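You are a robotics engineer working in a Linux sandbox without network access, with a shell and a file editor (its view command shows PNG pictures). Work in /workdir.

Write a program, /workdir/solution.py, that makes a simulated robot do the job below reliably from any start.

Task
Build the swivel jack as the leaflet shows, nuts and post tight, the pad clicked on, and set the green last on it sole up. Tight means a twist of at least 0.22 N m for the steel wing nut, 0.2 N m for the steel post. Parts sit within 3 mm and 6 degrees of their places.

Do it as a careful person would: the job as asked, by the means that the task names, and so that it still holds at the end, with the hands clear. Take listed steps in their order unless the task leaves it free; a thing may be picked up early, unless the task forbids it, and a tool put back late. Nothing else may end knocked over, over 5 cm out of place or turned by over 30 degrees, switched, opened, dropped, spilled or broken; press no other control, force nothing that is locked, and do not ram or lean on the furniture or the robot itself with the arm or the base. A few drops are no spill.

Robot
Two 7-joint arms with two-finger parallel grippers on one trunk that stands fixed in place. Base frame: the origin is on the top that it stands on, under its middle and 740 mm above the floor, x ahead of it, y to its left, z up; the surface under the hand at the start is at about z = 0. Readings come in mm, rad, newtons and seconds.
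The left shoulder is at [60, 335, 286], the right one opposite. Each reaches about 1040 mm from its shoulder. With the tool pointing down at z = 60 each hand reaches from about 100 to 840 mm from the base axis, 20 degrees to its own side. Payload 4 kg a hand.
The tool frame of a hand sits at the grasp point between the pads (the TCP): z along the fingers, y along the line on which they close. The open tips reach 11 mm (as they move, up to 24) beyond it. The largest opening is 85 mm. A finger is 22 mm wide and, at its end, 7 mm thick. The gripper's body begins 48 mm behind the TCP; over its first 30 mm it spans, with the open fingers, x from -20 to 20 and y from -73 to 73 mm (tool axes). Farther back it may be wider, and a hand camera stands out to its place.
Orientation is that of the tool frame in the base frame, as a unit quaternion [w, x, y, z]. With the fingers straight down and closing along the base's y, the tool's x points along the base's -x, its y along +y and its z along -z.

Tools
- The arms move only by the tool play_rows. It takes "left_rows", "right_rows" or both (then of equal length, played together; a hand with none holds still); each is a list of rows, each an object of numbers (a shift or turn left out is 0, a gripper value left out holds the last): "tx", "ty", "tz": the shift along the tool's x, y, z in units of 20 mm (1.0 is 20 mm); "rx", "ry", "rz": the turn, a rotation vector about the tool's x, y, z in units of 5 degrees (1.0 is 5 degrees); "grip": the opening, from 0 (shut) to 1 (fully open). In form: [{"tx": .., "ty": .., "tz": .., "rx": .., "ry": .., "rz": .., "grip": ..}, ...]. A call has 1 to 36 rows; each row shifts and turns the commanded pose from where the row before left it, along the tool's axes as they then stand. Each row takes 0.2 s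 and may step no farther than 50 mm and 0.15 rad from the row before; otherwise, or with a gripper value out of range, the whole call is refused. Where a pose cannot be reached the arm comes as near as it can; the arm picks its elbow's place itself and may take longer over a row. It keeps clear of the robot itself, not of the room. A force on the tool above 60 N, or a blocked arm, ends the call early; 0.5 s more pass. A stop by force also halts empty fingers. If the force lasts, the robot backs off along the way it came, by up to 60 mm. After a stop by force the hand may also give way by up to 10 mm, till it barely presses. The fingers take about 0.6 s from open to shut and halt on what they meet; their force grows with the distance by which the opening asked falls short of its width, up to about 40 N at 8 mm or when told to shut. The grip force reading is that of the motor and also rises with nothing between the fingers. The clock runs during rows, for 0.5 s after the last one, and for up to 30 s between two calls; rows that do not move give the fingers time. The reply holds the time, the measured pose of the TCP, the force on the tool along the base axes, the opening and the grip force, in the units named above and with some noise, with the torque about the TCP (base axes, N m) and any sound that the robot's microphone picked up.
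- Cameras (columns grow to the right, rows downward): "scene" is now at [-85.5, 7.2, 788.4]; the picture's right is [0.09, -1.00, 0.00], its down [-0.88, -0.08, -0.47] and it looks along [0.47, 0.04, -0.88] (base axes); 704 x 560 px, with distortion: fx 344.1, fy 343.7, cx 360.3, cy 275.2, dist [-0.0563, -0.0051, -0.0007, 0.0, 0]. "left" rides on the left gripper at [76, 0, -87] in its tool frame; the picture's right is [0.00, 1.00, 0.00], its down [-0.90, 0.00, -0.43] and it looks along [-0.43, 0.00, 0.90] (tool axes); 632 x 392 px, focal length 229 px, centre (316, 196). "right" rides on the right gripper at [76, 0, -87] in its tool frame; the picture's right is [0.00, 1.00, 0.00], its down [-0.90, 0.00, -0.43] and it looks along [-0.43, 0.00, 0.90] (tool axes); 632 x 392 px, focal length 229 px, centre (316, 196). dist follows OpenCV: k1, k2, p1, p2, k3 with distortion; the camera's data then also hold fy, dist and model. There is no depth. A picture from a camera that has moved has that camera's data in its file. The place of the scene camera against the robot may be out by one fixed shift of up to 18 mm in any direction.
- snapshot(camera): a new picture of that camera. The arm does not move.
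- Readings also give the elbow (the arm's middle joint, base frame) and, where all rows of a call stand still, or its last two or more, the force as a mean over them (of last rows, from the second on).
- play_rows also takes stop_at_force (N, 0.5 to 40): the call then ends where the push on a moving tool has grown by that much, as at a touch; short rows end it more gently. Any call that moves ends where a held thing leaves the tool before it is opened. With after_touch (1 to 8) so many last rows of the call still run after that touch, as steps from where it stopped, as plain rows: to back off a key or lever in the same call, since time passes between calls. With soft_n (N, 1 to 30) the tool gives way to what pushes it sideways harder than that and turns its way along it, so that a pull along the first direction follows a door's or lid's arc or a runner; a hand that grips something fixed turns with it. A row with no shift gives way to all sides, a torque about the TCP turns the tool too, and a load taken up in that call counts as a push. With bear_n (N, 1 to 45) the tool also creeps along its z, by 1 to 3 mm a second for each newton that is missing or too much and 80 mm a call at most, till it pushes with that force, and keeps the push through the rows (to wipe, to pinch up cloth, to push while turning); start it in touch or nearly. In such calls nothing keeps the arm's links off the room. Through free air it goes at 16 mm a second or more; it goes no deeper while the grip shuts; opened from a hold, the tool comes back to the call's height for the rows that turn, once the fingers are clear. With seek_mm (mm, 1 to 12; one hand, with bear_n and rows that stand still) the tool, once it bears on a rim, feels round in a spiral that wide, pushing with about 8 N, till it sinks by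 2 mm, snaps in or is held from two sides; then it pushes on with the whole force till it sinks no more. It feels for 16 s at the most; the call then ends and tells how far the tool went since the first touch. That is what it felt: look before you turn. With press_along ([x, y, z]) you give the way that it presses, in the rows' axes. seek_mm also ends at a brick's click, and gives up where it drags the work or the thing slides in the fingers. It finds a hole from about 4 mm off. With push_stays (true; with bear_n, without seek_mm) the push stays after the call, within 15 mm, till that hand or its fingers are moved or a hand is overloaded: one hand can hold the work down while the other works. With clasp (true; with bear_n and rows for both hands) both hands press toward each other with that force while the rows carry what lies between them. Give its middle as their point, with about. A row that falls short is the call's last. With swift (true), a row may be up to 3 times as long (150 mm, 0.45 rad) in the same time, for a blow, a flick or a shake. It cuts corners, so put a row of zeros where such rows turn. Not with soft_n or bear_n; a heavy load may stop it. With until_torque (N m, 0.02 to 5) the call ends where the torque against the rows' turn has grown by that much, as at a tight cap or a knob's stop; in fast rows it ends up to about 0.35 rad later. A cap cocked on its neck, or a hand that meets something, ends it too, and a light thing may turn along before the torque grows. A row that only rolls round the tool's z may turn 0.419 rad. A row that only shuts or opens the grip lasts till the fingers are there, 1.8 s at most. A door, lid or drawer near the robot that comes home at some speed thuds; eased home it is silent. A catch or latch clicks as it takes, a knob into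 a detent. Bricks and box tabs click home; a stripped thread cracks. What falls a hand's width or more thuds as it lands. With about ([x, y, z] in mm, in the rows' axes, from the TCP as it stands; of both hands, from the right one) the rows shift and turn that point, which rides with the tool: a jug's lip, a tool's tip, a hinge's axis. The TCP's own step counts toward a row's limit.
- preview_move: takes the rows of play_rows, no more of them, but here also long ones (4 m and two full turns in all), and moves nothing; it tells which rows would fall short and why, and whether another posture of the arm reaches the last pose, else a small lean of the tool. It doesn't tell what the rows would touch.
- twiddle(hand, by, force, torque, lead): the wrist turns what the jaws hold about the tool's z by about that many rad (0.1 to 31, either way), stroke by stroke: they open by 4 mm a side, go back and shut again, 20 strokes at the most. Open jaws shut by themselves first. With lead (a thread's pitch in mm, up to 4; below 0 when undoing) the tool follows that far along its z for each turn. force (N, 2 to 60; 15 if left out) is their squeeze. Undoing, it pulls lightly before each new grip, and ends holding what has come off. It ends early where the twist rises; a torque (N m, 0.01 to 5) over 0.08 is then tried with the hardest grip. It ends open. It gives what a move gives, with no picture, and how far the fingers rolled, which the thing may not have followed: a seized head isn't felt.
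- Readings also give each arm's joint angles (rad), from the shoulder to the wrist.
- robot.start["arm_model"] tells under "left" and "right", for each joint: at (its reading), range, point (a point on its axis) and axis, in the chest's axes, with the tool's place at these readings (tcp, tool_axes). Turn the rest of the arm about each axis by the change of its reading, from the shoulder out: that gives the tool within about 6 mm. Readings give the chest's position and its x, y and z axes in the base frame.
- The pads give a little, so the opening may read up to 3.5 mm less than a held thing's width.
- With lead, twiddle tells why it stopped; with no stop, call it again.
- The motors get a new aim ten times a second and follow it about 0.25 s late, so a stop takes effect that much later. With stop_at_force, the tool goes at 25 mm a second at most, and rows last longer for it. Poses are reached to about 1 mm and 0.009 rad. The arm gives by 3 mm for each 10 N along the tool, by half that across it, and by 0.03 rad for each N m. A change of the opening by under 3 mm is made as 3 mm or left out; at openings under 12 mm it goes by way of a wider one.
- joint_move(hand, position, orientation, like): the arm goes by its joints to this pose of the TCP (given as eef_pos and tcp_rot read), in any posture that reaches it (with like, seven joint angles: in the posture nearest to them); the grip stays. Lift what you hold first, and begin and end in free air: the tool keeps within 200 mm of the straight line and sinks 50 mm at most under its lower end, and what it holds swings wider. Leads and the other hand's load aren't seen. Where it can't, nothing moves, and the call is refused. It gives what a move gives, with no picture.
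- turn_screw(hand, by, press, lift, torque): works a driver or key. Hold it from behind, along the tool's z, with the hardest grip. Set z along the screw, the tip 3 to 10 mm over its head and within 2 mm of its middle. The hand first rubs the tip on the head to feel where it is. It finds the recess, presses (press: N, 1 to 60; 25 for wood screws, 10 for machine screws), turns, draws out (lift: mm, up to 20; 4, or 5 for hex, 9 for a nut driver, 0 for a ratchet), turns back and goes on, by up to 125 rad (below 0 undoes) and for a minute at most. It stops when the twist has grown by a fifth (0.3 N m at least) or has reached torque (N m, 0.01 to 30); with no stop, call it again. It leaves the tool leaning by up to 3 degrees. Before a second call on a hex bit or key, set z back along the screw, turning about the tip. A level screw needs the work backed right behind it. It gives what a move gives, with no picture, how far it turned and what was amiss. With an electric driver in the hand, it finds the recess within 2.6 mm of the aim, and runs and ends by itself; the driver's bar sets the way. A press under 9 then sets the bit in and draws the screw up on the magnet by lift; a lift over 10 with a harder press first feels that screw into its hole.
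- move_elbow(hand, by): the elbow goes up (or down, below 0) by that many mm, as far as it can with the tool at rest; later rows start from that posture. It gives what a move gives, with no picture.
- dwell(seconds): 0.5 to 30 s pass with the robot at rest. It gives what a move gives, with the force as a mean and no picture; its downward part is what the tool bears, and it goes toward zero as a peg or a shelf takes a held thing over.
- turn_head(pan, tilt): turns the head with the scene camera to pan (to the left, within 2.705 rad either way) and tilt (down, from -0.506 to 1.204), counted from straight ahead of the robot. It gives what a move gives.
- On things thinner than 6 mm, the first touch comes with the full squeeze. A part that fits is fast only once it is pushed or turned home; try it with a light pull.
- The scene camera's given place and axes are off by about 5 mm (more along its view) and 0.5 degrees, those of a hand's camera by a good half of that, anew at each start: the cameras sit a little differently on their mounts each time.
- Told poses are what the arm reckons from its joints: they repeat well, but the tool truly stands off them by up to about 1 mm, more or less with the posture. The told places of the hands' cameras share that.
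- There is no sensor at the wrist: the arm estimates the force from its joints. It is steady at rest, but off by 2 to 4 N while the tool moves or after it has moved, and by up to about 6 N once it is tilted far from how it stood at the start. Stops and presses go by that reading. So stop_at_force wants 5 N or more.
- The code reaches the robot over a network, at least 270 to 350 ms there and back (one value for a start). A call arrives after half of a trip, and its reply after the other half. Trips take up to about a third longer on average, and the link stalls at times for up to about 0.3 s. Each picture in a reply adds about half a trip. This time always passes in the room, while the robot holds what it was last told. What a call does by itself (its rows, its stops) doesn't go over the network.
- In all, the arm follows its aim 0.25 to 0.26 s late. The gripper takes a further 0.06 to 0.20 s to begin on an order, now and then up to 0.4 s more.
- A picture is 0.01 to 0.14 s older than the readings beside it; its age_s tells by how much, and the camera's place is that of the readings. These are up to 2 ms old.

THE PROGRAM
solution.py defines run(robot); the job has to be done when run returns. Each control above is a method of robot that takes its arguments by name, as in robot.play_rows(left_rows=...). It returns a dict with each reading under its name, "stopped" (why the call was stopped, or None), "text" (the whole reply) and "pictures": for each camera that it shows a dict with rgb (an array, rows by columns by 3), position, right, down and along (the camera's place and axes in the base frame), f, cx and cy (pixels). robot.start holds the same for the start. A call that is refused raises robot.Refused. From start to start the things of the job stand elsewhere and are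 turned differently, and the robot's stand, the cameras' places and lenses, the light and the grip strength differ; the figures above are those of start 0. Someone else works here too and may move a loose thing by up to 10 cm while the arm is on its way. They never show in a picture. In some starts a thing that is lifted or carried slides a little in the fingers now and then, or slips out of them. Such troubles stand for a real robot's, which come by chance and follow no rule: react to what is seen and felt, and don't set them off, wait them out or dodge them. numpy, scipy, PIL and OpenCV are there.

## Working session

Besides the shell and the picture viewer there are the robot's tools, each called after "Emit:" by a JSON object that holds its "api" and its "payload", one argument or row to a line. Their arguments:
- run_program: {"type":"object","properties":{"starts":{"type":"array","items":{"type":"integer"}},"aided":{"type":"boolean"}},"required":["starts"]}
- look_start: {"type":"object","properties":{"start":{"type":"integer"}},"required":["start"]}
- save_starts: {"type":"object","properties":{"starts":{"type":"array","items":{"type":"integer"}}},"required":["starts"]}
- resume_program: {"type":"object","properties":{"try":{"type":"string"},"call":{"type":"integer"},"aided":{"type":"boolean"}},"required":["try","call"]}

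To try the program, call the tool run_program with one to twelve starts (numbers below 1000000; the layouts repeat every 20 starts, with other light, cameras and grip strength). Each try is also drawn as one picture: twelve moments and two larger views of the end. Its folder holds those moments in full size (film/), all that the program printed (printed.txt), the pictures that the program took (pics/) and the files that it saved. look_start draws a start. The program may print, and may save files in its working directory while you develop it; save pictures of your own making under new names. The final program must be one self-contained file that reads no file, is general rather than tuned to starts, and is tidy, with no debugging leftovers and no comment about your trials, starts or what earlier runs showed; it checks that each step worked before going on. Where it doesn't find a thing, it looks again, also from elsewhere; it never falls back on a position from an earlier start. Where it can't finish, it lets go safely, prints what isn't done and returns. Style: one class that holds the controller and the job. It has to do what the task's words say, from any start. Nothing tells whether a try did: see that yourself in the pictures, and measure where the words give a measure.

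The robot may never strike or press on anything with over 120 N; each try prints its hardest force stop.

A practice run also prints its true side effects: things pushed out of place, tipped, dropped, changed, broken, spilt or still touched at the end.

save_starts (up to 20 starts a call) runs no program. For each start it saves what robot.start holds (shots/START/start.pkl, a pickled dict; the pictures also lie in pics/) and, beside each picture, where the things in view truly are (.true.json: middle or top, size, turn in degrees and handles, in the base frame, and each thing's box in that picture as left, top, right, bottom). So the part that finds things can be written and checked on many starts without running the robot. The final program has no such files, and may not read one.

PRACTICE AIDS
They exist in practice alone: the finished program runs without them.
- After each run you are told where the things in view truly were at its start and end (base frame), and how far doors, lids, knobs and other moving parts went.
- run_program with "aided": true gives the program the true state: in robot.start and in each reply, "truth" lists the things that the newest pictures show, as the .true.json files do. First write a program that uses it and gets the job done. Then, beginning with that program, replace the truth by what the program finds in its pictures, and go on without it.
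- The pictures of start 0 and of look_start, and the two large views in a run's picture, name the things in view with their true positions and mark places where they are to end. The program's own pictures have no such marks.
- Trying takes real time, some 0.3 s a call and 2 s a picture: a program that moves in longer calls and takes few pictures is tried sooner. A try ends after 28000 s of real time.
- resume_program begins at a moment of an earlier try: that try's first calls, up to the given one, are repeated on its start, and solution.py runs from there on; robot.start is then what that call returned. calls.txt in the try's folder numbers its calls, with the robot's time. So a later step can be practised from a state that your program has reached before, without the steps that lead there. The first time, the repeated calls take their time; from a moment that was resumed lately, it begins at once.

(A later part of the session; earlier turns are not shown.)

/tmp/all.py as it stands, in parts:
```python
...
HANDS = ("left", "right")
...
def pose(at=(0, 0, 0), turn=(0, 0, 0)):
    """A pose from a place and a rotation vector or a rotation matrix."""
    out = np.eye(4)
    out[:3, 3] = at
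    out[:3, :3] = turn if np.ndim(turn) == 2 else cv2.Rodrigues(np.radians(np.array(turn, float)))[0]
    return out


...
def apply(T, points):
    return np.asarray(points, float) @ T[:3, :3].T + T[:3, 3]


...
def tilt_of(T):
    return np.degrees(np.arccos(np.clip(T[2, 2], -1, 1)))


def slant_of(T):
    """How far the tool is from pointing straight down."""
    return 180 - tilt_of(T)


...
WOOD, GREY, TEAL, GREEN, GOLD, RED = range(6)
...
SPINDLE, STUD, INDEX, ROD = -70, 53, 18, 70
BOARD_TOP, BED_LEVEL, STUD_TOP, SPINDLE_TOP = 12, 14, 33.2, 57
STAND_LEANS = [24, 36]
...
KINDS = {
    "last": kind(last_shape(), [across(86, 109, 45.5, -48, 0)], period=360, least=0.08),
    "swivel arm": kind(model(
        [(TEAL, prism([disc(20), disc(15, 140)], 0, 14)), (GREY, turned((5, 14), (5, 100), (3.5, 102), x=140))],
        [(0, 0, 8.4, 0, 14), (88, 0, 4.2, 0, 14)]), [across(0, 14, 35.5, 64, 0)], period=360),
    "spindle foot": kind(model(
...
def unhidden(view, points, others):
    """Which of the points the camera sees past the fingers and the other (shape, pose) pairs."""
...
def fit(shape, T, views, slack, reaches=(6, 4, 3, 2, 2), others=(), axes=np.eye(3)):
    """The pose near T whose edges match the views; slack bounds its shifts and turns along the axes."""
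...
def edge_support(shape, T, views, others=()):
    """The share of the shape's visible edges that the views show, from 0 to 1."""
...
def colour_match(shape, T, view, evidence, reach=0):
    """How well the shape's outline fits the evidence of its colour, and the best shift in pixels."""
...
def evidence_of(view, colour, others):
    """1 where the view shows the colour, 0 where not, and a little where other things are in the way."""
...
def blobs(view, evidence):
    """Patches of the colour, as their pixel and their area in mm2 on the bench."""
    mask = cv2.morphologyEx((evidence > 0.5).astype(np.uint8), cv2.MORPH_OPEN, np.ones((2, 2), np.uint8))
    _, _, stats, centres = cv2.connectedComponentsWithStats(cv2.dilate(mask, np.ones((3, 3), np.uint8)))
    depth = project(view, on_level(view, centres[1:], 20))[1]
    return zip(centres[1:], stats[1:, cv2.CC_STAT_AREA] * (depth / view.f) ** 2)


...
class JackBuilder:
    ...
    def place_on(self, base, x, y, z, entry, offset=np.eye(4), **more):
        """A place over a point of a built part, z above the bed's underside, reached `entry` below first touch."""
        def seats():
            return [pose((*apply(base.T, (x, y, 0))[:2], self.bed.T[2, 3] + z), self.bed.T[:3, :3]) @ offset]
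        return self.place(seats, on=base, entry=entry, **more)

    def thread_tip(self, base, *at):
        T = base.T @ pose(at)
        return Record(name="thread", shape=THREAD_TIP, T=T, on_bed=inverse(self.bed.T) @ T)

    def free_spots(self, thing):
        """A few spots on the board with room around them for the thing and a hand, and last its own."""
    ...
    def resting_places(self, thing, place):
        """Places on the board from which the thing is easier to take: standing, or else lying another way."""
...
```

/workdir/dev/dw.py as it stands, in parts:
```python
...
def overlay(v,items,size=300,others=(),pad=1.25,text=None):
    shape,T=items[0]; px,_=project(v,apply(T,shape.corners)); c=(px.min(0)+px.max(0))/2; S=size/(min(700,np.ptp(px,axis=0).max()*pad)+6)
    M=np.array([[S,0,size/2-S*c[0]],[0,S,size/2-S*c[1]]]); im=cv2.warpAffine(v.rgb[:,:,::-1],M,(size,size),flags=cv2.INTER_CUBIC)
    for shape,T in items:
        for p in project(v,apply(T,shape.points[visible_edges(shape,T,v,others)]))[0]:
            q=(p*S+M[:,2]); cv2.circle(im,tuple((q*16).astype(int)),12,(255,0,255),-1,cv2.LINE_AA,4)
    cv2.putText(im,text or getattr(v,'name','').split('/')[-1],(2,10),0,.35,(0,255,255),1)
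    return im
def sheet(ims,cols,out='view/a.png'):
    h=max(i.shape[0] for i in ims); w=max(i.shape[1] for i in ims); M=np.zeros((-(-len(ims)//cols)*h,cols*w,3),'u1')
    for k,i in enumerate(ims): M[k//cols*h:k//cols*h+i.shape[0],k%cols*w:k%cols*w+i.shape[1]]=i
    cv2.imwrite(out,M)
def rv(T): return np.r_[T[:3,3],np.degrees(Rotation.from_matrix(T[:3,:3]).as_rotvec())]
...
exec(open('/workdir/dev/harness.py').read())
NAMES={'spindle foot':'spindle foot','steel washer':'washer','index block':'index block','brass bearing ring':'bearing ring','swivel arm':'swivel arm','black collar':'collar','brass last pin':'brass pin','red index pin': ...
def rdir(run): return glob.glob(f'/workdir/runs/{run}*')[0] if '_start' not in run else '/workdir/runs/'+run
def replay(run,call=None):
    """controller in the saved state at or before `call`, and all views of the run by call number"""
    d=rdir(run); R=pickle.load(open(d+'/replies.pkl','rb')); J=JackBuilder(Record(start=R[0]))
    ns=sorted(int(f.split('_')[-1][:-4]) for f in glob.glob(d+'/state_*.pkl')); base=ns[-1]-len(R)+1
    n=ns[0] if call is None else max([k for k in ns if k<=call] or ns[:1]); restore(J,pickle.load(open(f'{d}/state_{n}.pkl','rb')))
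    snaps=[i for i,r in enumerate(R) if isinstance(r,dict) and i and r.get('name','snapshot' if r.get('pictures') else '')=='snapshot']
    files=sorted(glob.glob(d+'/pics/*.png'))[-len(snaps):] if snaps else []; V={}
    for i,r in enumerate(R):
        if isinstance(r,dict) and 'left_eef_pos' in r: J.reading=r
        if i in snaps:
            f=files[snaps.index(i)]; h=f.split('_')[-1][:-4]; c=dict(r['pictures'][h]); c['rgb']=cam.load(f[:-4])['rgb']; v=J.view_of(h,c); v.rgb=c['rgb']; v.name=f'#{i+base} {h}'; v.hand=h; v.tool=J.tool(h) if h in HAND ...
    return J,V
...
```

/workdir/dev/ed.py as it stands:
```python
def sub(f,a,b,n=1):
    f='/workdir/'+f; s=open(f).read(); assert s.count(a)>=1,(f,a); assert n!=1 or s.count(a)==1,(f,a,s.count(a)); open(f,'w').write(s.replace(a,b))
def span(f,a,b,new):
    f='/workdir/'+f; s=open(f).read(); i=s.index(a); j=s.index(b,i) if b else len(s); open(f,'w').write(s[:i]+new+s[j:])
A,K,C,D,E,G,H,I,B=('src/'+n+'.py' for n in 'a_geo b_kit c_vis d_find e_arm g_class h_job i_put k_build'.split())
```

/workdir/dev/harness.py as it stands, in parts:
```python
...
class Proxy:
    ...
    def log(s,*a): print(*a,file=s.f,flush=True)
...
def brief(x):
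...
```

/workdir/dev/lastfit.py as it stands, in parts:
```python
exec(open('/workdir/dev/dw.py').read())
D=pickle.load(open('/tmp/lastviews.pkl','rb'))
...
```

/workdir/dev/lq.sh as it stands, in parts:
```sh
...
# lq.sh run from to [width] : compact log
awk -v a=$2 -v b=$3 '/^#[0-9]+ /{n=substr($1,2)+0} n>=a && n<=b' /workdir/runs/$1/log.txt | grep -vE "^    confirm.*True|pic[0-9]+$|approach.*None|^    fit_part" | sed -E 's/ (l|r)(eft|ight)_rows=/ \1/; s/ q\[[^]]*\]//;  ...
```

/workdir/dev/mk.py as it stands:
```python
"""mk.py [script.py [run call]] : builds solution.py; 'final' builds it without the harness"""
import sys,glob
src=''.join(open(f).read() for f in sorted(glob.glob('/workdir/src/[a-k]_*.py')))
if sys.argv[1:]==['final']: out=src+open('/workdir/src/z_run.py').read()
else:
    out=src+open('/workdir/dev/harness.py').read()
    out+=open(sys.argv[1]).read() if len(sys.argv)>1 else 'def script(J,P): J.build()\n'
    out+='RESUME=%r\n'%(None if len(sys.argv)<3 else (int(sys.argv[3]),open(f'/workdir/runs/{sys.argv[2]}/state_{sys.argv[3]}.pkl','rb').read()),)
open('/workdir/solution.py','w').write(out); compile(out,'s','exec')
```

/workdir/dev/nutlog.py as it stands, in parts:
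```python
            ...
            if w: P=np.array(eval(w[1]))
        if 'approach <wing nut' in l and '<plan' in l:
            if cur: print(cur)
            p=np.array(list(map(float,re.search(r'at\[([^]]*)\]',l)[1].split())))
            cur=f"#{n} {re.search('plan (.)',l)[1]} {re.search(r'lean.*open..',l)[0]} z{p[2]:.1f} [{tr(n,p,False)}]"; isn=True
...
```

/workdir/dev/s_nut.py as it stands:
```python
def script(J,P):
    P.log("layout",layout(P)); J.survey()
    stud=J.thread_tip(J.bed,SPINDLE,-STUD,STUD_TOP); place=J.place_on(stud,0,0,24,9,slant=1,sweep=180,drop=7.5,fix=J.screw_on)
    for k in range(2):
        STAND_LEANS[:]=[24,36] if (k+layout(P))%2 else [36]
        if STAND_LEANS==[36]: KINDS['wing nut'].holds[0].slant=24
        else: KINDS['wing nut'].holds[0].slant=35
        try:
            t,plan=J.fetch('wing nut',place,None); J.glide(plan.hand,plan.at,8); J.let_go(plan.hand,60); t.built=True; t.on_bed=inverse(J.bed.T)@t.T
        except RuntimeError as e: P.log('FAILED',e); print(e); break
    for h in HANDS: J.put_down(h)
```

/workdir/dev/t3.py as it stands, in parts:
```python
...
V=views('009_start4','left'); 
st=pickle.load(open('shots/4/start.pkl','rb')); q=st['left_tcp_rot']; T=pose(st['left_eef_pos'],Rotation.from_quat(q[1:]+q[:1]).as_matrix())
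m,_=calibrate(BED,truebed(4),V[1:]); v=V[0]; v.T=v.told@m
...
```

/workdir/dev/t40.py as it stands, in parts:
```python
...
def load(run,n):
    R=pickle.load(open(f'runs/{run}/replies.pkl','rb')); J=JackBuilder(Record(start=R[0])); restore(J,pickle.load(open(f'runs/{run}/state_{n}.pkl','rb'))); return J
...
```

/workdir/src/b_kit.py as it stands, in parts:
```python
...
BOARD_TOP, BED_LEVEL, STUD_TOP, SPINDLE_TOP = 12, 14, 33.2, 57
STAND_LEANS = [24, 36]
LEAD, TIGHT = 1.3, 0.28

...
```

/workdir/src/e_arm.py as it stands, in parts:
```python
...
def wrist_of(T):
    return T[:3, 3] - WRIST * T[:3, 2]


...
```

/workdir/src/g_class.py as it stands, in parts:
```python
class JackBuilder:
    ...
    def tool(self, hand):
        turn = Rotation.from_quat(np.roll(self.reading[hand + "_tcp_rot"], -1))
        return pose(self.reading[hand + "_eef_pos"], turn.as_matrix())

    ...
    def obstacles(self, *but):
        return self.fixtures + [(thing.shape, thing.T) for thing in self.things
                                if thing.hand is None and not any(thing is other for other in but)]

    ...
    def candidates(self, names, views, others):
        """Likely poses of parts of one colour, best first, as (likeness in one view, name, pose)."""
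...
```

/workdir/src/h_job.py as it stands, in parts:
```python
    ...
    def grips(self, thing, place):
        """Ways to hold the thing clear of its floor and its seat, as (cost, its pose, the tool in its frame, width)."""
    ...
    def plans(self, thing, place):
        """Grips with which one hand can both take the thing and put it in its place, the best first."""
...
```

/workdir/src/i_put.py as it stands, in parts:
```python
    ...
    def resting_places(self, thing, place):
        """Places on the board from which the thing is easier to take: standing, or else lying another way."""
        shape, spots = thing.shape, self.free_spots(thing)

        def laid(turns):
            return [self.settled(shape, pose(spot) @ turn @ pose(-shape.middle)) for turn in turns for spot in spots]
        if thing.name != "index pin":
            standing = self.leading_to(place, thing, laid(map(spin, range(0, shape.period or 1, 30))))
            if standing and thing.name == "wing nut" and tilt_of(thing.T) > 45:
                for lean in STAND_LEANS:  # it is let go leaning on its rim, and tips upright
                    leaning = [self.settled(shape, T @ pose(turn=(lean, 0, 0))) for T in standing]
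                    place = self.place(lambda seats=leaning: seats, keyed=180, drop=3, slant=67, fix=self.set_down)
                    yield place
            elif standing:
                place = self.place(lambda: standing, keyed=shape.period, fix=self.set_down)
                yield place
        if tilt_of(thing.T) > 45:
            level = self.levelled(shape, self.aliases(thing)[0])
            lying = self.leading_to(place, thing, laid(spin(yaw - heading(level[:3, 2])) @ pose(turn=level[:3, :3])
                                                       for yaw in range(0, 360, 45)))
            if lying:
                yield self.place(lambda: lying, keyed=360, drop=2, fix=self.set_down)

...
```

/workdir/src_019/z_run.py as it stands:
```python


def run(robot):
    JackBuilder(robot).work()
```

```bash
cd /workdir; grep -E "approach|shift|FAILED|shun|spot.*wing" runs/020_start33/log.txt | cut -c1-170 | sed -n 6,20p; cat > /tmp/t.py <<'E'
exec(open('/workdir/dev/dw.py').read())
import re
for run in ('020_start33','020_start38','020_start36'):
    J,V=replay(run,999); J.aimed={h:J.tool(h) for h in HANDS}
    l=[l for l in open(f'runs/{run}/log.txt') if 'approach <wing' in l][-1]; v=list(map(float,re.search(r'\[([^]]*)\]',l)[1].split()))
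    t=Record(name='wing nut',shape=KINDS['wing nut'],T=pose(v[:3],v[3:]),score=.4,hand=None,built=False,views=[]); J.things.append(t)
    stud=J.thread_tip(J.bed,SPINDLE,-STUD,STUD_TOP); place=J.place_on(stud,0,0,24,9,slant=1,sweep=180,drop=7.5,fix=J.screw_on)
    print(run,v,np.round(J.free_spots(t))[:,:2].tolist())
    for pl in J.resting_places(t,place):
        print('   rest',len(pl.seats()),round(tilt_of(pl.seats()[0])),len(list(J.grips(t,pl))),[brief(p) for p in islice(J.plans(t,pl),1)])
E
python3 /tmp/t.py
```

```text
    approach <wing nut [ 190.1 -101.2    8.3   64.8  -75.8  -75.8] s0.00> . -> None 
    approach <wing nut [ 190.1 -101.2    8.3   64.8  -75.8  -75.8] s0.00> . -> None 
    spot  -> None <wing nut [206.3 -39.9   8.2  39.7 -90.5 -72.7] s0.38>
    approach <wing nut [206.3 -39.9   8.2  39.7 -90.5 -72.7] s0.38> . -> None 
    approach <wing nut [206.3 -39.9   8.2  39.7 -90.5 -72.7] s0.38> . -> None 
    shun left [193.2 -35.1  25.6 -46.6 173.9   0. ] -> None 
    shift <wing nut [ 385.7 -100.8   20.2   39.7  -90.5  -72.7] s0.38> -> None 
    spot  -> None <wing nut [ 380.2 -104.2   20.2   12.7 -106.4  -96.4] s0.42>
    approach <wing nut [ 380.2 -104.2   20.2   12.7 -106.4  -96.4] s0.42> . -> None 
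    approach <wing nut [ 380.2 -104.2   20.2   12.7 -106.4  -96.4] s0.42> . -> None 
    spot  -> None <wing nut [ 380.3 -103.9   20.2   12.8 -106.3  -96.4] s0.41>
    approach <wing nut [ 380.3 -103.9   20.2   12.8 -106.3  -96.4] s0.41> . -> None 
    approach <wing nut [ 380.3 -103.9   20.2   12.8 -106.3  -96.4] s0.41> . -> None 
    shun left [374.9 -95.1  37.8 -46.6 173.9   0. ] -> None 
    shift <wing nut [ 381.6 -105.5   20.2   12.7 -106.4  -96.4] s0.41> -> None 
020_start33 [377.0, -106.1, 20.2, 12.5, -106.5, -96.6] [[376.0, -97.0], [466.0, 293.0], [436.0, -37.0], [256.0, -217.0], [371.0, -97.0]]
   rest 23 24 2 []
   rest 23 36 4 ['<plan right c6.1 at[363.5 -89.5  38.2] lean90 slant29 open56>']
   rest 17 121 6 ['<plan right c1.3 at[365.1 -91.9  36.6] lean114 slant5 open56>']
020_start38 [250.2, -102.3, 20.2, 46.0, 85.6, 66.0] [[255.0, -97.0], [465.0, 293.0], [465.0, 383.0], [375.0, -217.0], [260.0, -100.0]]
   rest 28 24 2 []
   rest 28 36 4 ['<plan left c6.2 at[271.4 -99.3  38.3] lean90 slant29 open56>']
   rest 24 121 6 ['<plan left c1.4 at[ 268.7 -100.1   36.7] lean114 slant5 open56>']
020_start36 [470.7, 124.6, 20.1, 13.6, -106.0, -95.8] [[466.0, 133.0], [376.0, -257.0], [316.0, -317.0], [466.0, 223.0], [465.0, 133.0]]
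   rest 28 24 2 []
   rest 28 36 4 ['<plan right c7.2 at[456.9 140.9  38.1] lean90 slant29 open56>']
   rest 19 121 6 ['<plan right c1.7 at[458.5 138.6  36.5] lean114 slant5 open56>']
```

```bash
cd /workdir; sed -i '/STAND_LEANS/d; /else: KINDS/d' dev/s_nut.py; python3 - <<'E'
exec(open('/workdir/dev/ed.py').read())
sub(I,'in STAND_LEANS:','in (24, 36):'); sub(K,'STAND_LEANS = [24, 36]\n','')
E
python3 dev/mk.py dev/s_nut.py; grep -E "spot|not found|=====.*(pad|last)|last" runs/019_start35/log.txt | cut -c1-260 | tail -12; grep -o "<last[^>]*>" runs/019_start35/log.txt | head -5
```

```text
#188 c0.2 preview_move {'right_rows': 29} right hand would fall short: row 18, 19, 29 (row 18: joint 6, 7 at its end (1 is at the shoulder); short by 6.0 mm and 0.017 rad; another posture of the arm reaches the last pose)
    spot  -> None <wing nut [402.1 261.2  20.1  90.6   6.2 -23.6] s0.25>
    spot  -> None <wing nut [ 365.  -190.9   20.1   47.2   84.6   64.6] s0.42>
    spot  -> None <wing nut [ 349.7 -195.8   11.9   -0.    -0.    13.5] s0.48>
    spot  -> None <collar [ 404.4 -244.3   11.9    0.     0.     1. ] s0.61>
===== fit_part pad done at call 732 t 1408.2
Traceback (most recent call last):
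  File "solution.py", line 1948, in set_last
    thing, plan = self.fetch("last", self.meeting_place(), near)
RuntimeError: the last was not found
```

Emit:
{"api": "run_program", "payload": {
  "starts": [30,31,33,36,38,39],
  "aided": true
}}

```text
start 30: the program ran to its end; ended at 336 s after 163 calls; force stops 0; side effects: none; picture: runs/021_start30/film.png
truly, at the start (base frame, mm): spindle foot middle [431.0, 462.0, 40.0], turned -90.0 degrees; index block middle [248.0, 503.0, 25.0], turned -90.0 degrees; brass bearing ring middle [193.0, -171.0, 16.0], turned -75.0 degrees; swivel arm middle [439.0, 288.0, 63.0], turned -91.0 degrees; black collar middle [325.0, -38.0, 16.0], turned 13.0 degrees; brass last pin middle [438.0, 23.0, 33.0], turned -90.0 degrees; red index pin middle [368.0, 89.0, 21.0], turned 104.0 degrees; long toe sleeve middle [397.0, -90.0, 41.0], turned -79.0 degrees; yellow spacer middle [341.0, -132.0, 17.0], turned -156.0 degrees; yellow spacer middle [112.0, 64.0, 5.0], turned -44.0 degrees; toe saddle middle [397.0, -193.0, 23.0], turned 38.0 degrees; green last middle [441.0, 604.0, 66.0], turned 24.0 degrees; steel wing nut middle [149.0, -28.0, 9.0], turned -108.0 degrees; steel wing nut middle [147.0, -78.0, 9.0], turned 35.0 degrees; steel post middle [251.0, 13.0, 26.0], turned 83.0 degrees; rubber toe pad middle [494.0, -94.0, 12.0], turned 116.0 degrees
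truly, at the end (base frame, mm): spindle foot middle [431.0, 462.0, 40.0], turned -89.0 degrees; steel washer middle [223.0, 585.0, 22.0], turned -90.0 degrees; steel washer middle [273.0, 585.0, 22.0], turned -90.0 degrees; index block middle [248.0, 503.0, 25.0], turned -90.0 degrees; brass bearing ring middle [193.0, -171.0, 16.0], turned -75.0 degrees; swivel arm middle [439.0, 288.0, 63.0], turned -91.0 degrees; black collar middle [325.0, -38.0, 16.0], turned 13.0 degrees; brass last pin middle [438.0, 23.0, 33.0], turned -90.0 degrees; red index pin middle [368.0, 91.0, 21.0], turned 104.0 degrees; long toe sleeve middle [397.0, -90.0, 41.0], turned -79.0 degrees; yellow spacer middle [341.0, -132.0, 17.0], turned -156.0 degrees; yellow spacer middle [112.0, 64.0, 5.0], turned -44.0 degrees; toe saddle middle [397.0, -193.0, 23.0], turned 38.0 degrees; green last middle [441.0, 604.0, 66.0], turned 24.0 degrees; steel wing nut middle [233.0, -89.0, 23.0], turned 122.0 degrees; steel wing nut middle [326.0, 35.0, 23.0], turned -1.0 degrees

start 31: the program ran to its end; ended at 198 s after 103 calls; force stops 0; side effects: none; picture: runs/021_start31/film.png
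truly, at the start (base frame, mm): spindle foot middle [253.0, 408.0, 40.0], turned -90.0 degrees; steel washer middle [273.0, 585.0, 22.0], turned -90.0 degrees; brass bearing ring middle [207.0, -194.0, 16.0], turned 108.0 degrees; swivel arm middle [421.0, 135.0, 63.0], turned 107.0 degrees; black collar middle [252.0, -128.0, 16.0], turned -101.0 degrees; brass last pin middle [438.0, 23.0, 33.0], turned -90.0 degrees; red index pin middle [454.0, -164.0, 21.0], turned -12.0 degrees; long toe sleeve middle [402.0, -6.0, 41.0], turned -30.0 degrees; yellow spacer middle [303.0, -77.0, 17.0], turned 126.0 degrees; yellow spacer middle [169.0, -22.0, 17.0], turned -103.0 degrees; toe saddle middle [439.0, -229.0, 16.0], turned 125.0 degrees; green last middle [474.0, 531.0, 66.0], turned 2.0 degrees; steel wing nut middle [210.0, 35.0, 21.0], turned 135.0 degrees; steel wing nut middle [239.0, -13.0, 21.0], turned 2.0 degrees; steel post middle [146.0, 41.0, 14.0], turned 146.0 degrees; rubber toe pad middle [391.0, -107.0, 18.0], turned -176.0 degrees
truly, at the end (base frame, mm): spindle foot middle [253.0, 408.0, 40.0], turned -90.0 degrees; steel washer middle [223.0, 585.0, 22.0], turned -90.0 degrees; steel washer middle [273.0, 585.0, 22.0], turned -90.0 degrees; index block middle [169.0, 567.0, 25.0], turned 18.0 degrees; brass bearing ring middle [207.0, -194.0, 16.0], turned 108.0 degrees; swivel arm middle [421.0, 135.0, 63.0], turned 107.0 degrees; black collar middle [252.0, -128.0, 16.0], turned -101.0 degrees; brass last pin middle [438.0, 23.0, 33.0], turned -90.0 degrees; red index pin middle [452.0, -164.0, 21.0], turned -12.0 degrees; long toe sleeve middle [402.0, -6.0, 41.0], turned -30.0 degrees; yellow spacer middle [303.0, -77.0, 17.0],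 turned 126.0 degrees; yellow spacer middle [169.0, -22.0, 17.0], turned -103.0 degrees; toe saddle middle [439.0, -229.0, 16.0], turned 125.0 degrees; green last middle [474.0, 531.0, 66.0], turned 2.0 degrees; steel wing nut middle [351.0, 61.0, 23.0], turned 115.0 degrees; steel wing nut middle [238.0, -55.0, 23.0], turned -60.0 degrees

start 33: the program ran to its end; ended at 289 s after 132 calls; force stops 0; side effects: none; picture: runs/021_start33/film.png
truly, at the start (base frame, mm): spindle foot middle [303.0, 308.0, 40.0], turned -90.0 degrees; steel washer middle [273.0, 485.0, 22.0], turned -90.0 degrees; steel washer middle [323.0, 485.0, 22.0], turned -90.0 degrees; index block middle [298.0, 403.0, 25.0], turned -90.0 degrees; brass bearing ring middle [91.0, -181.0, 4.0], turned -179.0 degrees; swivel arm middle [448.0, 115.0, 63.0], turned -90.0 degrees; black collar middle [362.0, -181.0, 16.0], turned 13.0 degrees; brass last pin middle [488.0, -77.0, 33.0], turned -90.0 degrees; red index pin middle [494.0, 200.0, 21.0], turned -3.0 degrees; long toe sleeve middle [452.0, -244.0, 41.0], turned -137.0 degrees; yellow spacer middle [161.0, -38.0, 5.0], turned -74.0 degrees; yellow spacer middle [291.0, -163.0, 17.0], turned -27.0 degrees; toe saddle middle [403.0, -272.0, 23.0], turned -90.0 degrees; green last middle [478.0, 417.0, 66.0], turned -94.0 degrees; steel wing nut middle [229.0, -131.0, 21.0], turned -98.0 degrees; steel wing nut middle [179.0, -100.0, 9.0], turned -99.0 degrees
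truly, at the end (base frame, mm): spindle foot middle [303.0, 308.0, 40.0], turned -90.0 degrees; index block middle [298.0, 403.0, 25.0], turned -90.0 degrees; brass bearing ring middle [91.0, -181.0, 4.0], turned -179.0 degrees; swivel arm middle [448.0, 115.0, 63.0], turned -90.0 degrees; black collar middle [362.0, -181.0, 16.0], turned 13.0 degrees; brass last pin middle [488.0, -77.0, 33.0], turned -90.0 degrees; red index pin middle [492.0, 200.0, 21.0], turned -3.0 degrees; long toe sleeve middle [452.0, -244.0, 41.0], turned -137.0 degrees; yellow spacer middle [161.0, -38.0, 5.0], turned -74.0 degrees; yellow spacer middle [291.0, -163.0, 17.0], turned -27.0 degrees; toe saddle middle [403.0, -272.0, 23.0], turned -90.0 degrees; green last middle [478.0, 417.0, 66.0], turned -94.0 degrees; steel wing nut middle [246.0, -79.0, 23.0], turned 118.0 degrees; steel wing nut middle [259.0, -213.0, 23.0], turned -55.0 degrees; steel post middle [297.0, -71.0, 26.0], turned -176.0 degrees; rubber toe pad middle [501.0, 35.0, 18.0], turned -81.0 degrees

start 36: the program ran to its end; ended at 345 s after 176 calls; force stops 1, the hardest at 90 N; side effects: none; picture: runs/021_start36/film.png
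truly, at the start (base frame, mm): spindle foot middle [303.0, 208.0, 40.0], turned -90.0 degrees; steel washer middle [273.0, 385.0, 22.0], turned -90.0 degrees; steel washer middle [323.0, 385.0, 22.0], turned -90.0 degrees; index block middle [240.0, 304.0, 25.0], turned 104.0 degrees; brass bearing ring middle [254.0, -392.0, 16.0], turned -118.0 degrees; swivel arm middle [477.0, -42.0, 63.0], turned -89.0 degrees; black collar middle [268.0, -216.0, 16.0], turned 105.0 degrees; brass last pin middle [488.0, -177.0, 33.0], turned -90.0 degrees; red index pin middle [420.0, -76.0, 21.0], turned -60.0 degrees; long toe sleeve middle [522.0, -271.0, 41.0], turned 90.0 degrees; yellow spacer middle [256.0, -159.0, 17.0], turned -165.0 degrees; yellow spacer middle [41.0, -96.0, 5.0], turned -56.0 degrees; toe saddle middle [462.0, -342.0, 23.0], turned 18.0 degrees; green last middle [478.0, 383.0, 66.0], turned 66.0 degrees; steel wing nut middle [185.0, -146.0, 9.0], turned -128.0 degrees; steel wing nut middle [339.0, -272.0, 21.0], turned 10.0 degrees
truly, at the end (base frame, mm): spindle foot middle [303.0, 208.0, 40.0], turned -90.0 degrees; steel washer middle [273.0, 385.0, 22.0], turned -90.0 degrees; steel washer middle [323.0, 385.0, 22.0], turned -90.0 degrees; index block middle [240.0, 304.0, 25.0], turned 104.0 degrees; brass bearing ring middle [254.0, -392.0, 16.0], turned -118.0 degrees; swivel arm middle [477.0, -42.0, 63.0], turned -89.0 degrees; black collar middle [268.0, -216.0, 16.0], turned 105.0 degrees; brass last pin middle [488.0, -177.0, 33.0], turned -90.0 degrees; red index pin middle [419.0, -75.0, 21.0], turned -60.0 degrees; long toe sleeve middle [522.0, -271.0, 41.0], turned 90.0 degrees; yellow spacer middle [256.0, -159.0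, 17.0], turned -165.0 degrees; yellow spacer middle [41.0, -96.0, 5.0], turned -56.0 degrees; toe saddle middle [462.0, -342.0, 23.0], turned 18.0 degrees; green last middle [468.0, 542.0, 54.0], turned -16.0 degrees; steel wing nut middle [465.0, 135.0, 23.0], turned 34.0 degrees; steel wing nut middle [340.0, -269.0, 23.0], turned 2.0 degrees

start 38: the program ran to its end; ended at 340 s after 178 calls; force stops 0; side effects: none; picture: runs/021_start38/film.png
truly, at the start (base frame, mm): spindle foot middle [303.0, 308.0, 40.0], turned -90.0 degrees; steel washer middle [273.0, 485.0, 22.0], turned -90.0 degrees; steel washer middle [323.0, 485.0, 22.0], turned -90.0 degrees; index block middle [347.0, 426.0, 25.0], turned -91.0 degrees; brass bearing ring middle [239.0, -245.0, 16.0], turned -56.0 degrees; swivel arm middle [451.0, 139.0, 63.0], turned 125.0 degrees; black collar middle [322.0, -163.0, 16.0], turned -81.0 degrees; brass last pin middle [488.0, -77.0, 33.0], turned -90.0 degrees; red index pin middle [457.0, -158.0, 21.0], turned -94.0 degrees; long toe sleeve middle [445.0, -196.0, 41.0], turned 93.0 degrees; yellow spacer middle [146.0, -162.0, 5.0], turned -150.0 degrees; yellow spacer middle [174.0, 32.0, 5.0], turned -141.0 degrees; toe saddle middle [491.0, -238.0, 23.0], turned -174.0 degrees; green last middle [459.0, 377.0, 66.0], turned -90.0 degrees; steel wing nut middle [198.0, -66.0, 9.0], turned 91.0 degrees; steel wing nut middle [384.0, -257.0, 20.0], turned 98.0 degrees
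truly, at the end (base frame, mm): spindle foot middle [303.0, 308.0, 40.0], turned -90.0 degrees; steel washer middle [273.0, 485.0, 22.0], turned -90.0 degrees; steel washer middle [323.0, 485.0, 22.0], turned -90.0 degrees; index block middle [347.0, 426.0, 25.0], turned -91.0 degrees; brass bearing ring middle [239.0, -245.0, 16.0], turned -56.0 degrees; swivel arm middle [451.0, 139.0, 63.0], turned 125.0 degrees; black collar middle [322.0, -163.0, 16.0], turned -81.0 degrees; brass last pin middle [488.0, -77.0, 33.0], turned -90.0 degrees; yellow spacer middle [146.0, -162.0, 5.0], turned -150.0 degrees; yellow spacer middle [174.0, 32.0, 5.0], turned -141.0 degrees; toe saddle middle [491.0, -238.0, 23.0], turned -174.0 degrees; green last middle [459.0, 377.0, 66.0], turned -90.0 degrees; steel wing nut middle [254.0, -97.0, 23.0], turned 33.0 degrees; steel wing nut middle [374.0, -96.0, 23.0], turned 30.0 degrees; steel post middle [337.0, -276.0, 26.0], turned 83.0 degrees; rubber toe pad middle [407.0, 9.0, 18.0], turned -179.0 degrees

start 39: the program ran to its end; ended at 415 s after 188 calls; force stops 0; side effects: none; picture: runs/021_start39/film.png
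truly, at the start (base frame, mm): spindle foot middle [253.0, 358.0, 40.0], turned -90.0 degrees; steel washer middle [223.0, 535.0, 22.0], turned -90.0 degrees; steel washer middle [273.0, 535.0, 22.0], turned -90.0 degrees; index block middle [248.0, 453.0, 25.0], turned -90.0 degrees; brass bearing ring middle [216.0, -245.0, 16.0], turned 92.0 degrees; swivel arm middle [398.0, 165.0, 63.0], turned -90.0 degrees; black collar middle [285.0, -242.0, 16.0], turned -162.0 degrees; brass last pin middle [438.0, -27.0, 33.0], turned -90.0 degrees; red index pin middle [414.0, -125.0, 21.0], turned 36.0 degrees; long toe sleeve middle [377.0, -55.0, 41.0], turned 134.0 degrees; yellow spacer middle [193.0, -111.0, 17.0], turned -65.0 degrees; yellow spacer middle [338.0, -151.0, 17.0], turned 94.0 degrees; toe saddle middle [435.0, -222.0, 23.0], turned 166.0 degrees; green last middle [377.0, 428.0, 66.0], turned 91.0 degrees; steel wing nut middle [151.0, 43.0, 9.0], turned -69.0 degrees; steel wing nut middle [130.0, -6.0, 9.0], turned -177.0 degrees
truly, at the end (base frame, mm): spindle foot middle [253.0, 358.0, 40.0], turned -90.0 degrees; steel washer middle [223.0, 535.0, 22.0], turned -90.0 degrees; steel washer middle [273.0, 535.0, 22.0], turned -90.0 degrees; index block middle [248.0, 453.0, 25.0], turned -90.0 degrees; brass bearing ring middle [216.0, -245.0, 16.0], turned 92.0 degrees; swivel arm middle [398.0, 165.0, 63.0], turned -90.0 degrees; black collar middle [285.0, -242.0, 16.0], turned -162.0 degrees; brass last pin middle [438.0, -27.0, 33.0], turned -90.0 degrees; red index pin middle [413.0, -126.0, 21.0], turned 36.0 degrees; long toe sleeve middle [377.0, -55.0, 41.0], turned 134.0 degrees; yellow spacer middle [193.0, -111.0, 17.0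], turned -65.0 degrees; yellow spacer middle [338.0, -151.0, 17.0], turned 94.0 degrees; toe saddle middle [435.0, -222.0, 23.0], turned 166.0 degrees; green last middle [377.0, 428.0, 66.0], turned 91.0 degrees; steel wing nut middle [238.0, -11.0, 23.0], turned -28.0 degrees; steel wing nut middle [354.0, 16.0, 23.0], turned -146.0 degrees
```

```bash
cd /workdir; python3 dev/nutlog.py 021 | cut -c1-170
```

```text
== 021_start30
#38 press z90.6 [z9 t90 y-108] -> [z9 t90 y-108]
#57 press z90.5 [z9 t90 y-108] -> [z9 t90 y-108]
#66 press z80.7 [z20 t90 y14] -> [z19 t121 y14]
#75 l lean90 slant31 open56 z38.1 [z19 t121 y14] held  w37.9 turn 2.2 [z19 t120 y14] set z34.7 -> [z23 t0 y-1]
#91 r lean0 slant0 open56 z40.2 [z23 t0 y-1] held  w37.9 turn -0.4 [z23 t0 y-1]
#102 press z90.9 [z9 t90 y-108] -> [z9 t90 y-108]
#108 press z90.3 [z9 t90 y-108] -> [z9 t90 y-108]
#135 press z81.9 [z20 t90 y-120] -> [z19 t121 y-120]
#138 l lean102 slant19 open56 z38.0 [z19 t121 y-120] held  w37.9 turn 1.3 [z19 t120 y-120] set z31.6 -> [z23 t0 y122]
#155 r lean0 slant0 open56 z40.2 [z23 t0 y122] held  w37.7 turn -0.4 [z23 t0 y122]
== 021_start31
#42 press z81.9 [z21 t90 y2] -> [z19 t121 y2]
#45 l lean90 slant31 open56 z38.2 [z19 t121 y2] held  w38.0 turn 1.9 [z19 t120 y2] set z35.1 -> [z23 t0 y-60]
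#63 r lean0 slant0 open56 z40.3 [z23 t0 y-60] held  w38.0 turn -0.7 [z23 t1 y-60]
#78 press z82.6 [z20 t90 y135] -> [z19 t121 y135]
#81 r lean90 slant31 open56 z38.2 [z19 t121 y135] held  w38.0 turn -0.2 [z19 t120 y135] set z34.4 -> [z23 t0 y115]
#95 r lean0 slant0 open56 z40.3 [z23 t0 y115] held  w37.6 turn -0.8 [z23 t0 y115]
== 021_start33
#47 press z82.7 [z21 t90 y-98] -> [z9 t90 y-99]
#57 press z69.9 [z9 t90 y-99] -> [z7 t121 y-99]
#60 l lean114 slant7 open56 z25.0 [z7 t121 y-99] held  w37.9 turn 0.5 [z7 t120 y-99] set z36.1 -> [z19 t121 y-91]
#77 l lean90 slant31 open56 z38.2 [z19 t121 y-91] held  w37.9 turn 2.6 [z19 t120 y-91] set z35.2 -> [z23 t0 y-55]
#91 l lean0 slant0 open56 z40.3 [z23 t0 y-55] held  w37.6 turn -0.5 [z23 t0 y-55]
#106 press z81.7 [z20 t90 y-98] -> [z19 t121 y-96]
#109 l lean102 slant19 open56 z38.1 [z19 t121 y-96] held  w37.9 turn 2.3 [z19 t120 y-96] set z32.2 -> [z23 t0 y119]
#124 l lean0 slant0 open56 z40.3 [z23 t0 y119] held  w37.9 turn -0.7 [z23 t0 y119]
== 021_start36
#47 press z69.6 [z9 t90 y-128] -> [z7 t121 y-127]
#50 l lean102 slant19 open56 z26.1 [z7 t121 y-127] held  w38.1 turn 0.8 [z7 t120 y-127] putdown
#78 l lean130 slant9 open56 z37.1 [z19 t121 y63] held  w38.1 turn 0.5 [z19 t120 y63] set z37.7 -> [z19 t121 y46]
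#98 press z82.2 [z20 t90 y9] -> [z19 t121 y8]
#101 r lean90 slant31 open56 z38.1 [z19 t121 y8] held  w38.1 turn 1.6 [z19 t120 y8] set z35.4 -> [z23 t0 y1]
#115 r lean0 slant0 open56 z40.2 [z23 t0 y1] held  w37.6 turn 0.2 [z23 t0 y1]
#131 l lean90 slant31 open56 z38.1 [z19 t121 y46] held  w38.1 turn 1.3 [z19 t120 y46] set z36.0 -> [z23 t0 y29]
#154 r lean24 slant24 open56 z39.3 [z23 t0 y29] held  w37.6 turn 0.2 [z23 t0 y29] set z42.2 -> [z23 t0 y34]
#168 r lean0 slant0 open56 z40.2 [z23 t0 y34] held  w37.6 turn -0.3 [z23 t0 y34]
== 021_start38
#45 press z81.9 [z20 t90 y98] -> [z19 t121 y98]
#56 r lean90 slant31 open56 z38.2 [z19 t121 y98] held  w37.9 turn 1.2 [z19 t120 y99] set z35.3 -> [z23 t0 y30]
#71 press z105.4 [z9 t90 y91] -> [z9 t90 y91]
#74 press z89.7 [z9 t90 y91] -> [z9 t90 y91]
#108 press z82.4 [z20 t90 y89] -> [z19 t121 y89]
#111 r lean90 slant31 open56 z38.2 [z19 t121 y89] held  w37.9 turn 0.6 [z19 t120 y89] set z42.8 -> [z23 t0 y30]
#128 r lean114 slant7 open56 z36.9 [z19 t121 y32] held  w37.9 turn -2.1 [z19 t119 y31] set z38.2 -> [z19 t121 y45]
#145 r lean90 slant31 open56 z38.2 [z19 t121 y45] held  w37.9 turn 1.1 [z19 t120 y45] set z34.3 -> [z23 t0 y33]
#159 r lean0 slant0 open56 z40.3 [z23 t0 y30] held  w37.7 turn -0.5 [z23 t0 y30]
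#170 r lean0 slant0 open56 z40.3 [z23 t0 y33] held  w37.7 turn 0.0 [z23 t0 y33]
== 021_start39
#47 press z88.8 [z8 t90 y-92] -> [z8 t90 y-92]
#93 press z82.2 [z25 t101 y-169] -> [z24 t76 y-175]
#102 l lean90 slant31 open56 z38.3 [z24 t76 y-175] held  w38.0 turn 1.6 [z23 t70 y179] set z35.1 -> [z23 t0 y-28]
#124 r lean0 slant0 open56 z40.4 [z23 t0 y-28] held  w37.6 turn -0.8 [z23 t0 y-28]
#145 r lean90 slant31 open56 z38.3 [z19 t121 y-162] held  w38.0 turn 1.0 [z19 t120 y-162] set z34.7 -> [z23 t0 y-151]
#166 r lean24 slant24 open56 z39.4 [z23 t0 y-151] held  w37.6 turn 0.5 [z23 t0 y-151] set z41.3 -> [z23 t0 y-146]
#180 r lean0 slant0 open56 z40.4 [z23 t0 y-146] held  w38.0 turn -0.8 [z23 t0 y-146]
```

```bash
cd /workdir; awk '/^#[0-9]+ /{n=substr($1,2)+0} n>=50 && n<=72' runs/021_start36/log.txt | grep -vE "confirm|pic[0-9]" | sed -E 's/ M\[[^]]*\]//; s/ g[0-9.]+//; s/would fall short//' | cut -c1-250; python3 - <<'E'
import pickle
R=pickle.load(open('/workdir/runs/021_start36/replies.pkl','rb')); last=None
for k,r in enumerate(R):
    if isinstance(r,dict) and r.get('pictures'):
        t=[(x['centre'],x['yaw'],x['tilt']) for x in r['truth'] if 'green' in x['name']]
        if t and t!=last: print(k,t); last=t
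E
grep -o "<last[^>]*>" runs/021_start36/log.txt | head -3
```

```text
    approach <wing nut [ 189.1 -149.    12.2   60.7 -124.1  -70.2] s0.56> . -> <plan left c7.3 at[ 178.6 -140.9   26.1] lean102 slant19 open56> 
#52 t118 c0  left_rows=15 stop_at_force=9 p[179.0, -140.8, 26.0] F[-0.8, 1.4, 2.3] w56.3 q[1.5, 0.7, -0.0, 2.0, 0.9, 0.3, 1.5] 
#53 t120 c0  left_rows=1 p[178.9, -140.8, 26.4] F[-1.0, 1.2, 2.2] w38.1 q[1.5, 0.7, -0.0, 2.0, 0.9, 0.3, 1.5] 
    held wing nut w38.1 in_hand [ 2.4 -0.1 19.4] seems [ 1.4  0.  -1.7] turn 0.8
#55 t122 c0  left_rows=3 p[178.2, -140.7, 66.2] F[-0.6, 1.9, -0.7] w38.1 q[1.4, 0.6, -0.1, 2.0, 0.8, 0.4, 1.6] 
    take <wing nut [ 189.1 -149.    12.2   60.7 -124.1  -70.2] s0.56> <plan left c7.3 at[ 178.6 -140.9   26.1] lean102 slant19 open56> -> True 
#57 t129 c0  left_rows=31 p[440.3, 364.5, 115.0] F[-3.6, 9.3, -5.5] w38.1 q[-0.8, 0.9, -0.3, 1.8, -0.6, 1.2, 2.6] stops so far: 1, the hardest at 90 N stopped in row 31 (left hand): the force on the tool passed its limit at 90 N (the readings are fro
#58 t131 c0  left_rows=5 p[439.2, 357.3, 117.2] F[0.5, 2.4, -0.4] w38.1 q[-0.4, 0.9, 0.3, 1.8, -0.9, 1.5, 1.6] stops so far: 1, the hardest at 90 N
    unroll left -> True 
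#60 t138 c0  left_rows=26 p[437.5, 349.9, 77.9] F[-0.9, -3.1, 20.4] w38.1 q[-0.8, 1.0, -0.2, 1.8, -0.7, 1.2, 2.7] stops so far: 1, the hardest at 90 N
    shun left [436.1 355.6  30.8  86.7 -86.6  56.1] -> None 
#62 t139 c0  left_rows=1 p[436.6, 350.3, 77.2] F[-1.0, -7.1, 33.9] w38.1 q[-0.8, 1.0, -0.2, 1.8, -0.7, 1.2, 2.7] stops so far: 1, the hardest at 90 N
    shun left [436.1 355.6  30.8  86.7 -86.6  56.1] -> None 
#64 t141 c0  left_rows=1 p[436.7, 350.3, 77.3] F[0.2, -7.4, 33.9] w38.1 q[-0.8, 1.0, -0.2, 1.8, -0.7, 1.2, 2.7] stops so far: 1, the hardest at 90 N
    shun left [436.1 355.6  30.8  86.7 -86.6  56.1] -> None 
#66 t147 c0  left_rows=27 p[464.9, 152.0, 155.4] F[0.6, 0.8, -3.2] w38.1 q[-0.6, 1.3, -0.5, 1.8, -1.0, 1.3, 2.9] the left forearm leant on something, up to 29 N stops so far: 2, the hardest at 90 N stopped in row 27 (left hand): the arm was blocked (
#67 t150 c0  left_rows=5 p[465.6, 151.8, 155.4] F[-0.7, 0.8, -2.1] w38.1 q[-0.4, 1.2, -0.1, 1.9, -1.2, 1.5, 1.7] stops so far: 2, the hardest at 90 N
    unroll left -> True 
#69 t158 c0  left_rows=35 p[466.5, 151.5, 140.0] F[-1.6, 1.4, -2.1] w38.1 q[-0.8, 1.5, -0.7, 1.8, -0.9, 1.2, 2.8] the left forearm leant on something, up to 68 N stops so far: 2, the hardest at 90 N
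#70 t160 c0  left_rows=34 stop_at_force=7 p[468.6, 152.3, 117.9] F[-1.0, 0.0, -2.3] w38.1 q[-0.8, 1.5, -0.7, 1.7, -0.8, 1.2, 2.8] the left forearm leant on something, up to 46 N hardest press of base, trunk or arm so far: 68 N stops so far: 3, the ha
#71 t162 c0  left_rows=1 p[468.6, 152.4, 118.3] F[-1.0, 0.4, -2.7] w46.7 q[-0.8, 1.5, -0.7, 1.7, -0.8, 1.2, 2.8] the left forearm leant on something, up to 7 N heard: thud hardest press of base, trunk or arm so far: 68 N stops so far: 3, the hardest 
#72 t163 c0  left_rows=3 p[468.6, 153.4, 177.9] F[0.2, 0.5, -2.6] w46.7 q[-0.8, 1.4, -0.7, 1.8, -0.9, 1.2, 2.8] the left forearm leant on something, up to 5 N hardest press of base, trunk or arm so far: 68 N stops so far: 3, the hardest at 90 N
    put_down left -> None 
0 [([478.0, 383.0, 66.0], 66.0, 0)]
75 [([468.0, 542.0, 54.0], -16.0, 0)]
```

```bash
cd /workdir; cat > /tmp/t.py <<'E'
exec(open('/workdir/dev/dw.py').read())
R=pickle.load(open('runs/021_start36/replies.pkl','rb'))
for k in (57,60,66,67,69,70,72):
    r=R[k]; T=pose(r['left_eef_pos'],Rotation.from_quat(np.roll(r['left_tcp_rot'],-1)).as_matrix()); print(k,T[:3,3],wrist_of(T),r['left_elbow'],round(slant_of(T)))
print(R[66]['text'][-500:])
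J,V=replay('021_start36',0); print([t.name for t in J.things])
vs=[v for k,v in V.items() if k<41]; sh=KINDS['last']
c=J.candidates(['last'],vs,J.obstacles()); print([(round(s,2),rv(T).round()) for s,n,T in c])
T=pose((478,383,12),(0,0,66))@pose(-sh.middle*(1,1,0))
ims=[]
for v in vs:
    if unhidden(v,apply(T,sh.skin[::7]),()).mean()>.4:
        F=fit(sh,T,[v],(9,9,.1,.1,.1,20),(5,3,2)); ev=evidence_of(v,GREEN,J.obstacles())
        print(v.name,rv(F),colour_match(sh,F,v,ev,1)[0],edge_support(sh,F,[v],J.obstacles()),[(p.round(),round(a)) for p,a in blobs(v,ev) if a>50]); ims.append(overlay(v,[(sh,F)],300))
sheet(ims,4)
E
python3 /tmp/t.py
```

```text
57 [440.3 364.5 115. ] [433.7 618.5 291.7] [272.0, 571.9, 557.0] 55
60 [437.5 349.9  77.9] [431.2 620.8 227.4] [301.9, 588.9, 512.0] 61
66 [464.9 152.  155.4] [462.  461.  137.4] [377.0, 573.9, 418.0] 93
67 [465.6 151.8 155.4] [461.6 460.7 137.2] [414.1, 491.0, 446.9] 93
69 [466.5 151.5 140. ] [462.8 454.5  77.1] [356.9, 626.9, 317.9] 102
70 [468.6 152.3 117.9] [468.1 456.1  58.7] [359.9, 624.1, 302.0] 101
72 [468.6 153.4 177.9] [467.3 457.2 118.7] [348.1, 630.1, 353.0] 101
 angles: [-0.822, 0.274, 0.038, 1.593, -0.012, 1.278, 0.026]
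right_elbow: [134.1, -416.9, 691.1]
left joints allow a turn about the tool's z of: [1.745, -6.109]
the left forearm leant on something, up to 29 N
chest position: [-0.1, 0.1, 285.9]
chest axes: [[1.0, 0.0, 0.0], [0.0, 1.0, 0.0], [0.0, 0.0, 1.0]]
head pan, tilt: [0.19, 1.126]
stops so far: 2, the hardest at 90 N
stopped in row 27 (left hand): the arm was blocked (forearm on something outside); the commanded pose is now the measured one
['bed', 'swivel arm', 'saddle', 'spindle foot', 'index pin', 'pad', 'spacer', 'bearing ring', 'spacer', 'brass pin', 'post', 'collar', 'wing nut', 'washer', 'wing nut', 'index block', 'washer', 'sleeve']
[(np.float64(0.05), array([ 465.,  336.,   12.,    0.,   -0., -101.])), (np.float64(0.04), array([489., 412.,  12.,   0.,   0.,  70.]))]
#27 left [478.5 382.5  12.    0.    0.   65.9] 0.9446795582771301 0.4274279089402045 [(array([222., 124.]), 15603), (array([257., 137.]), 178)]
```

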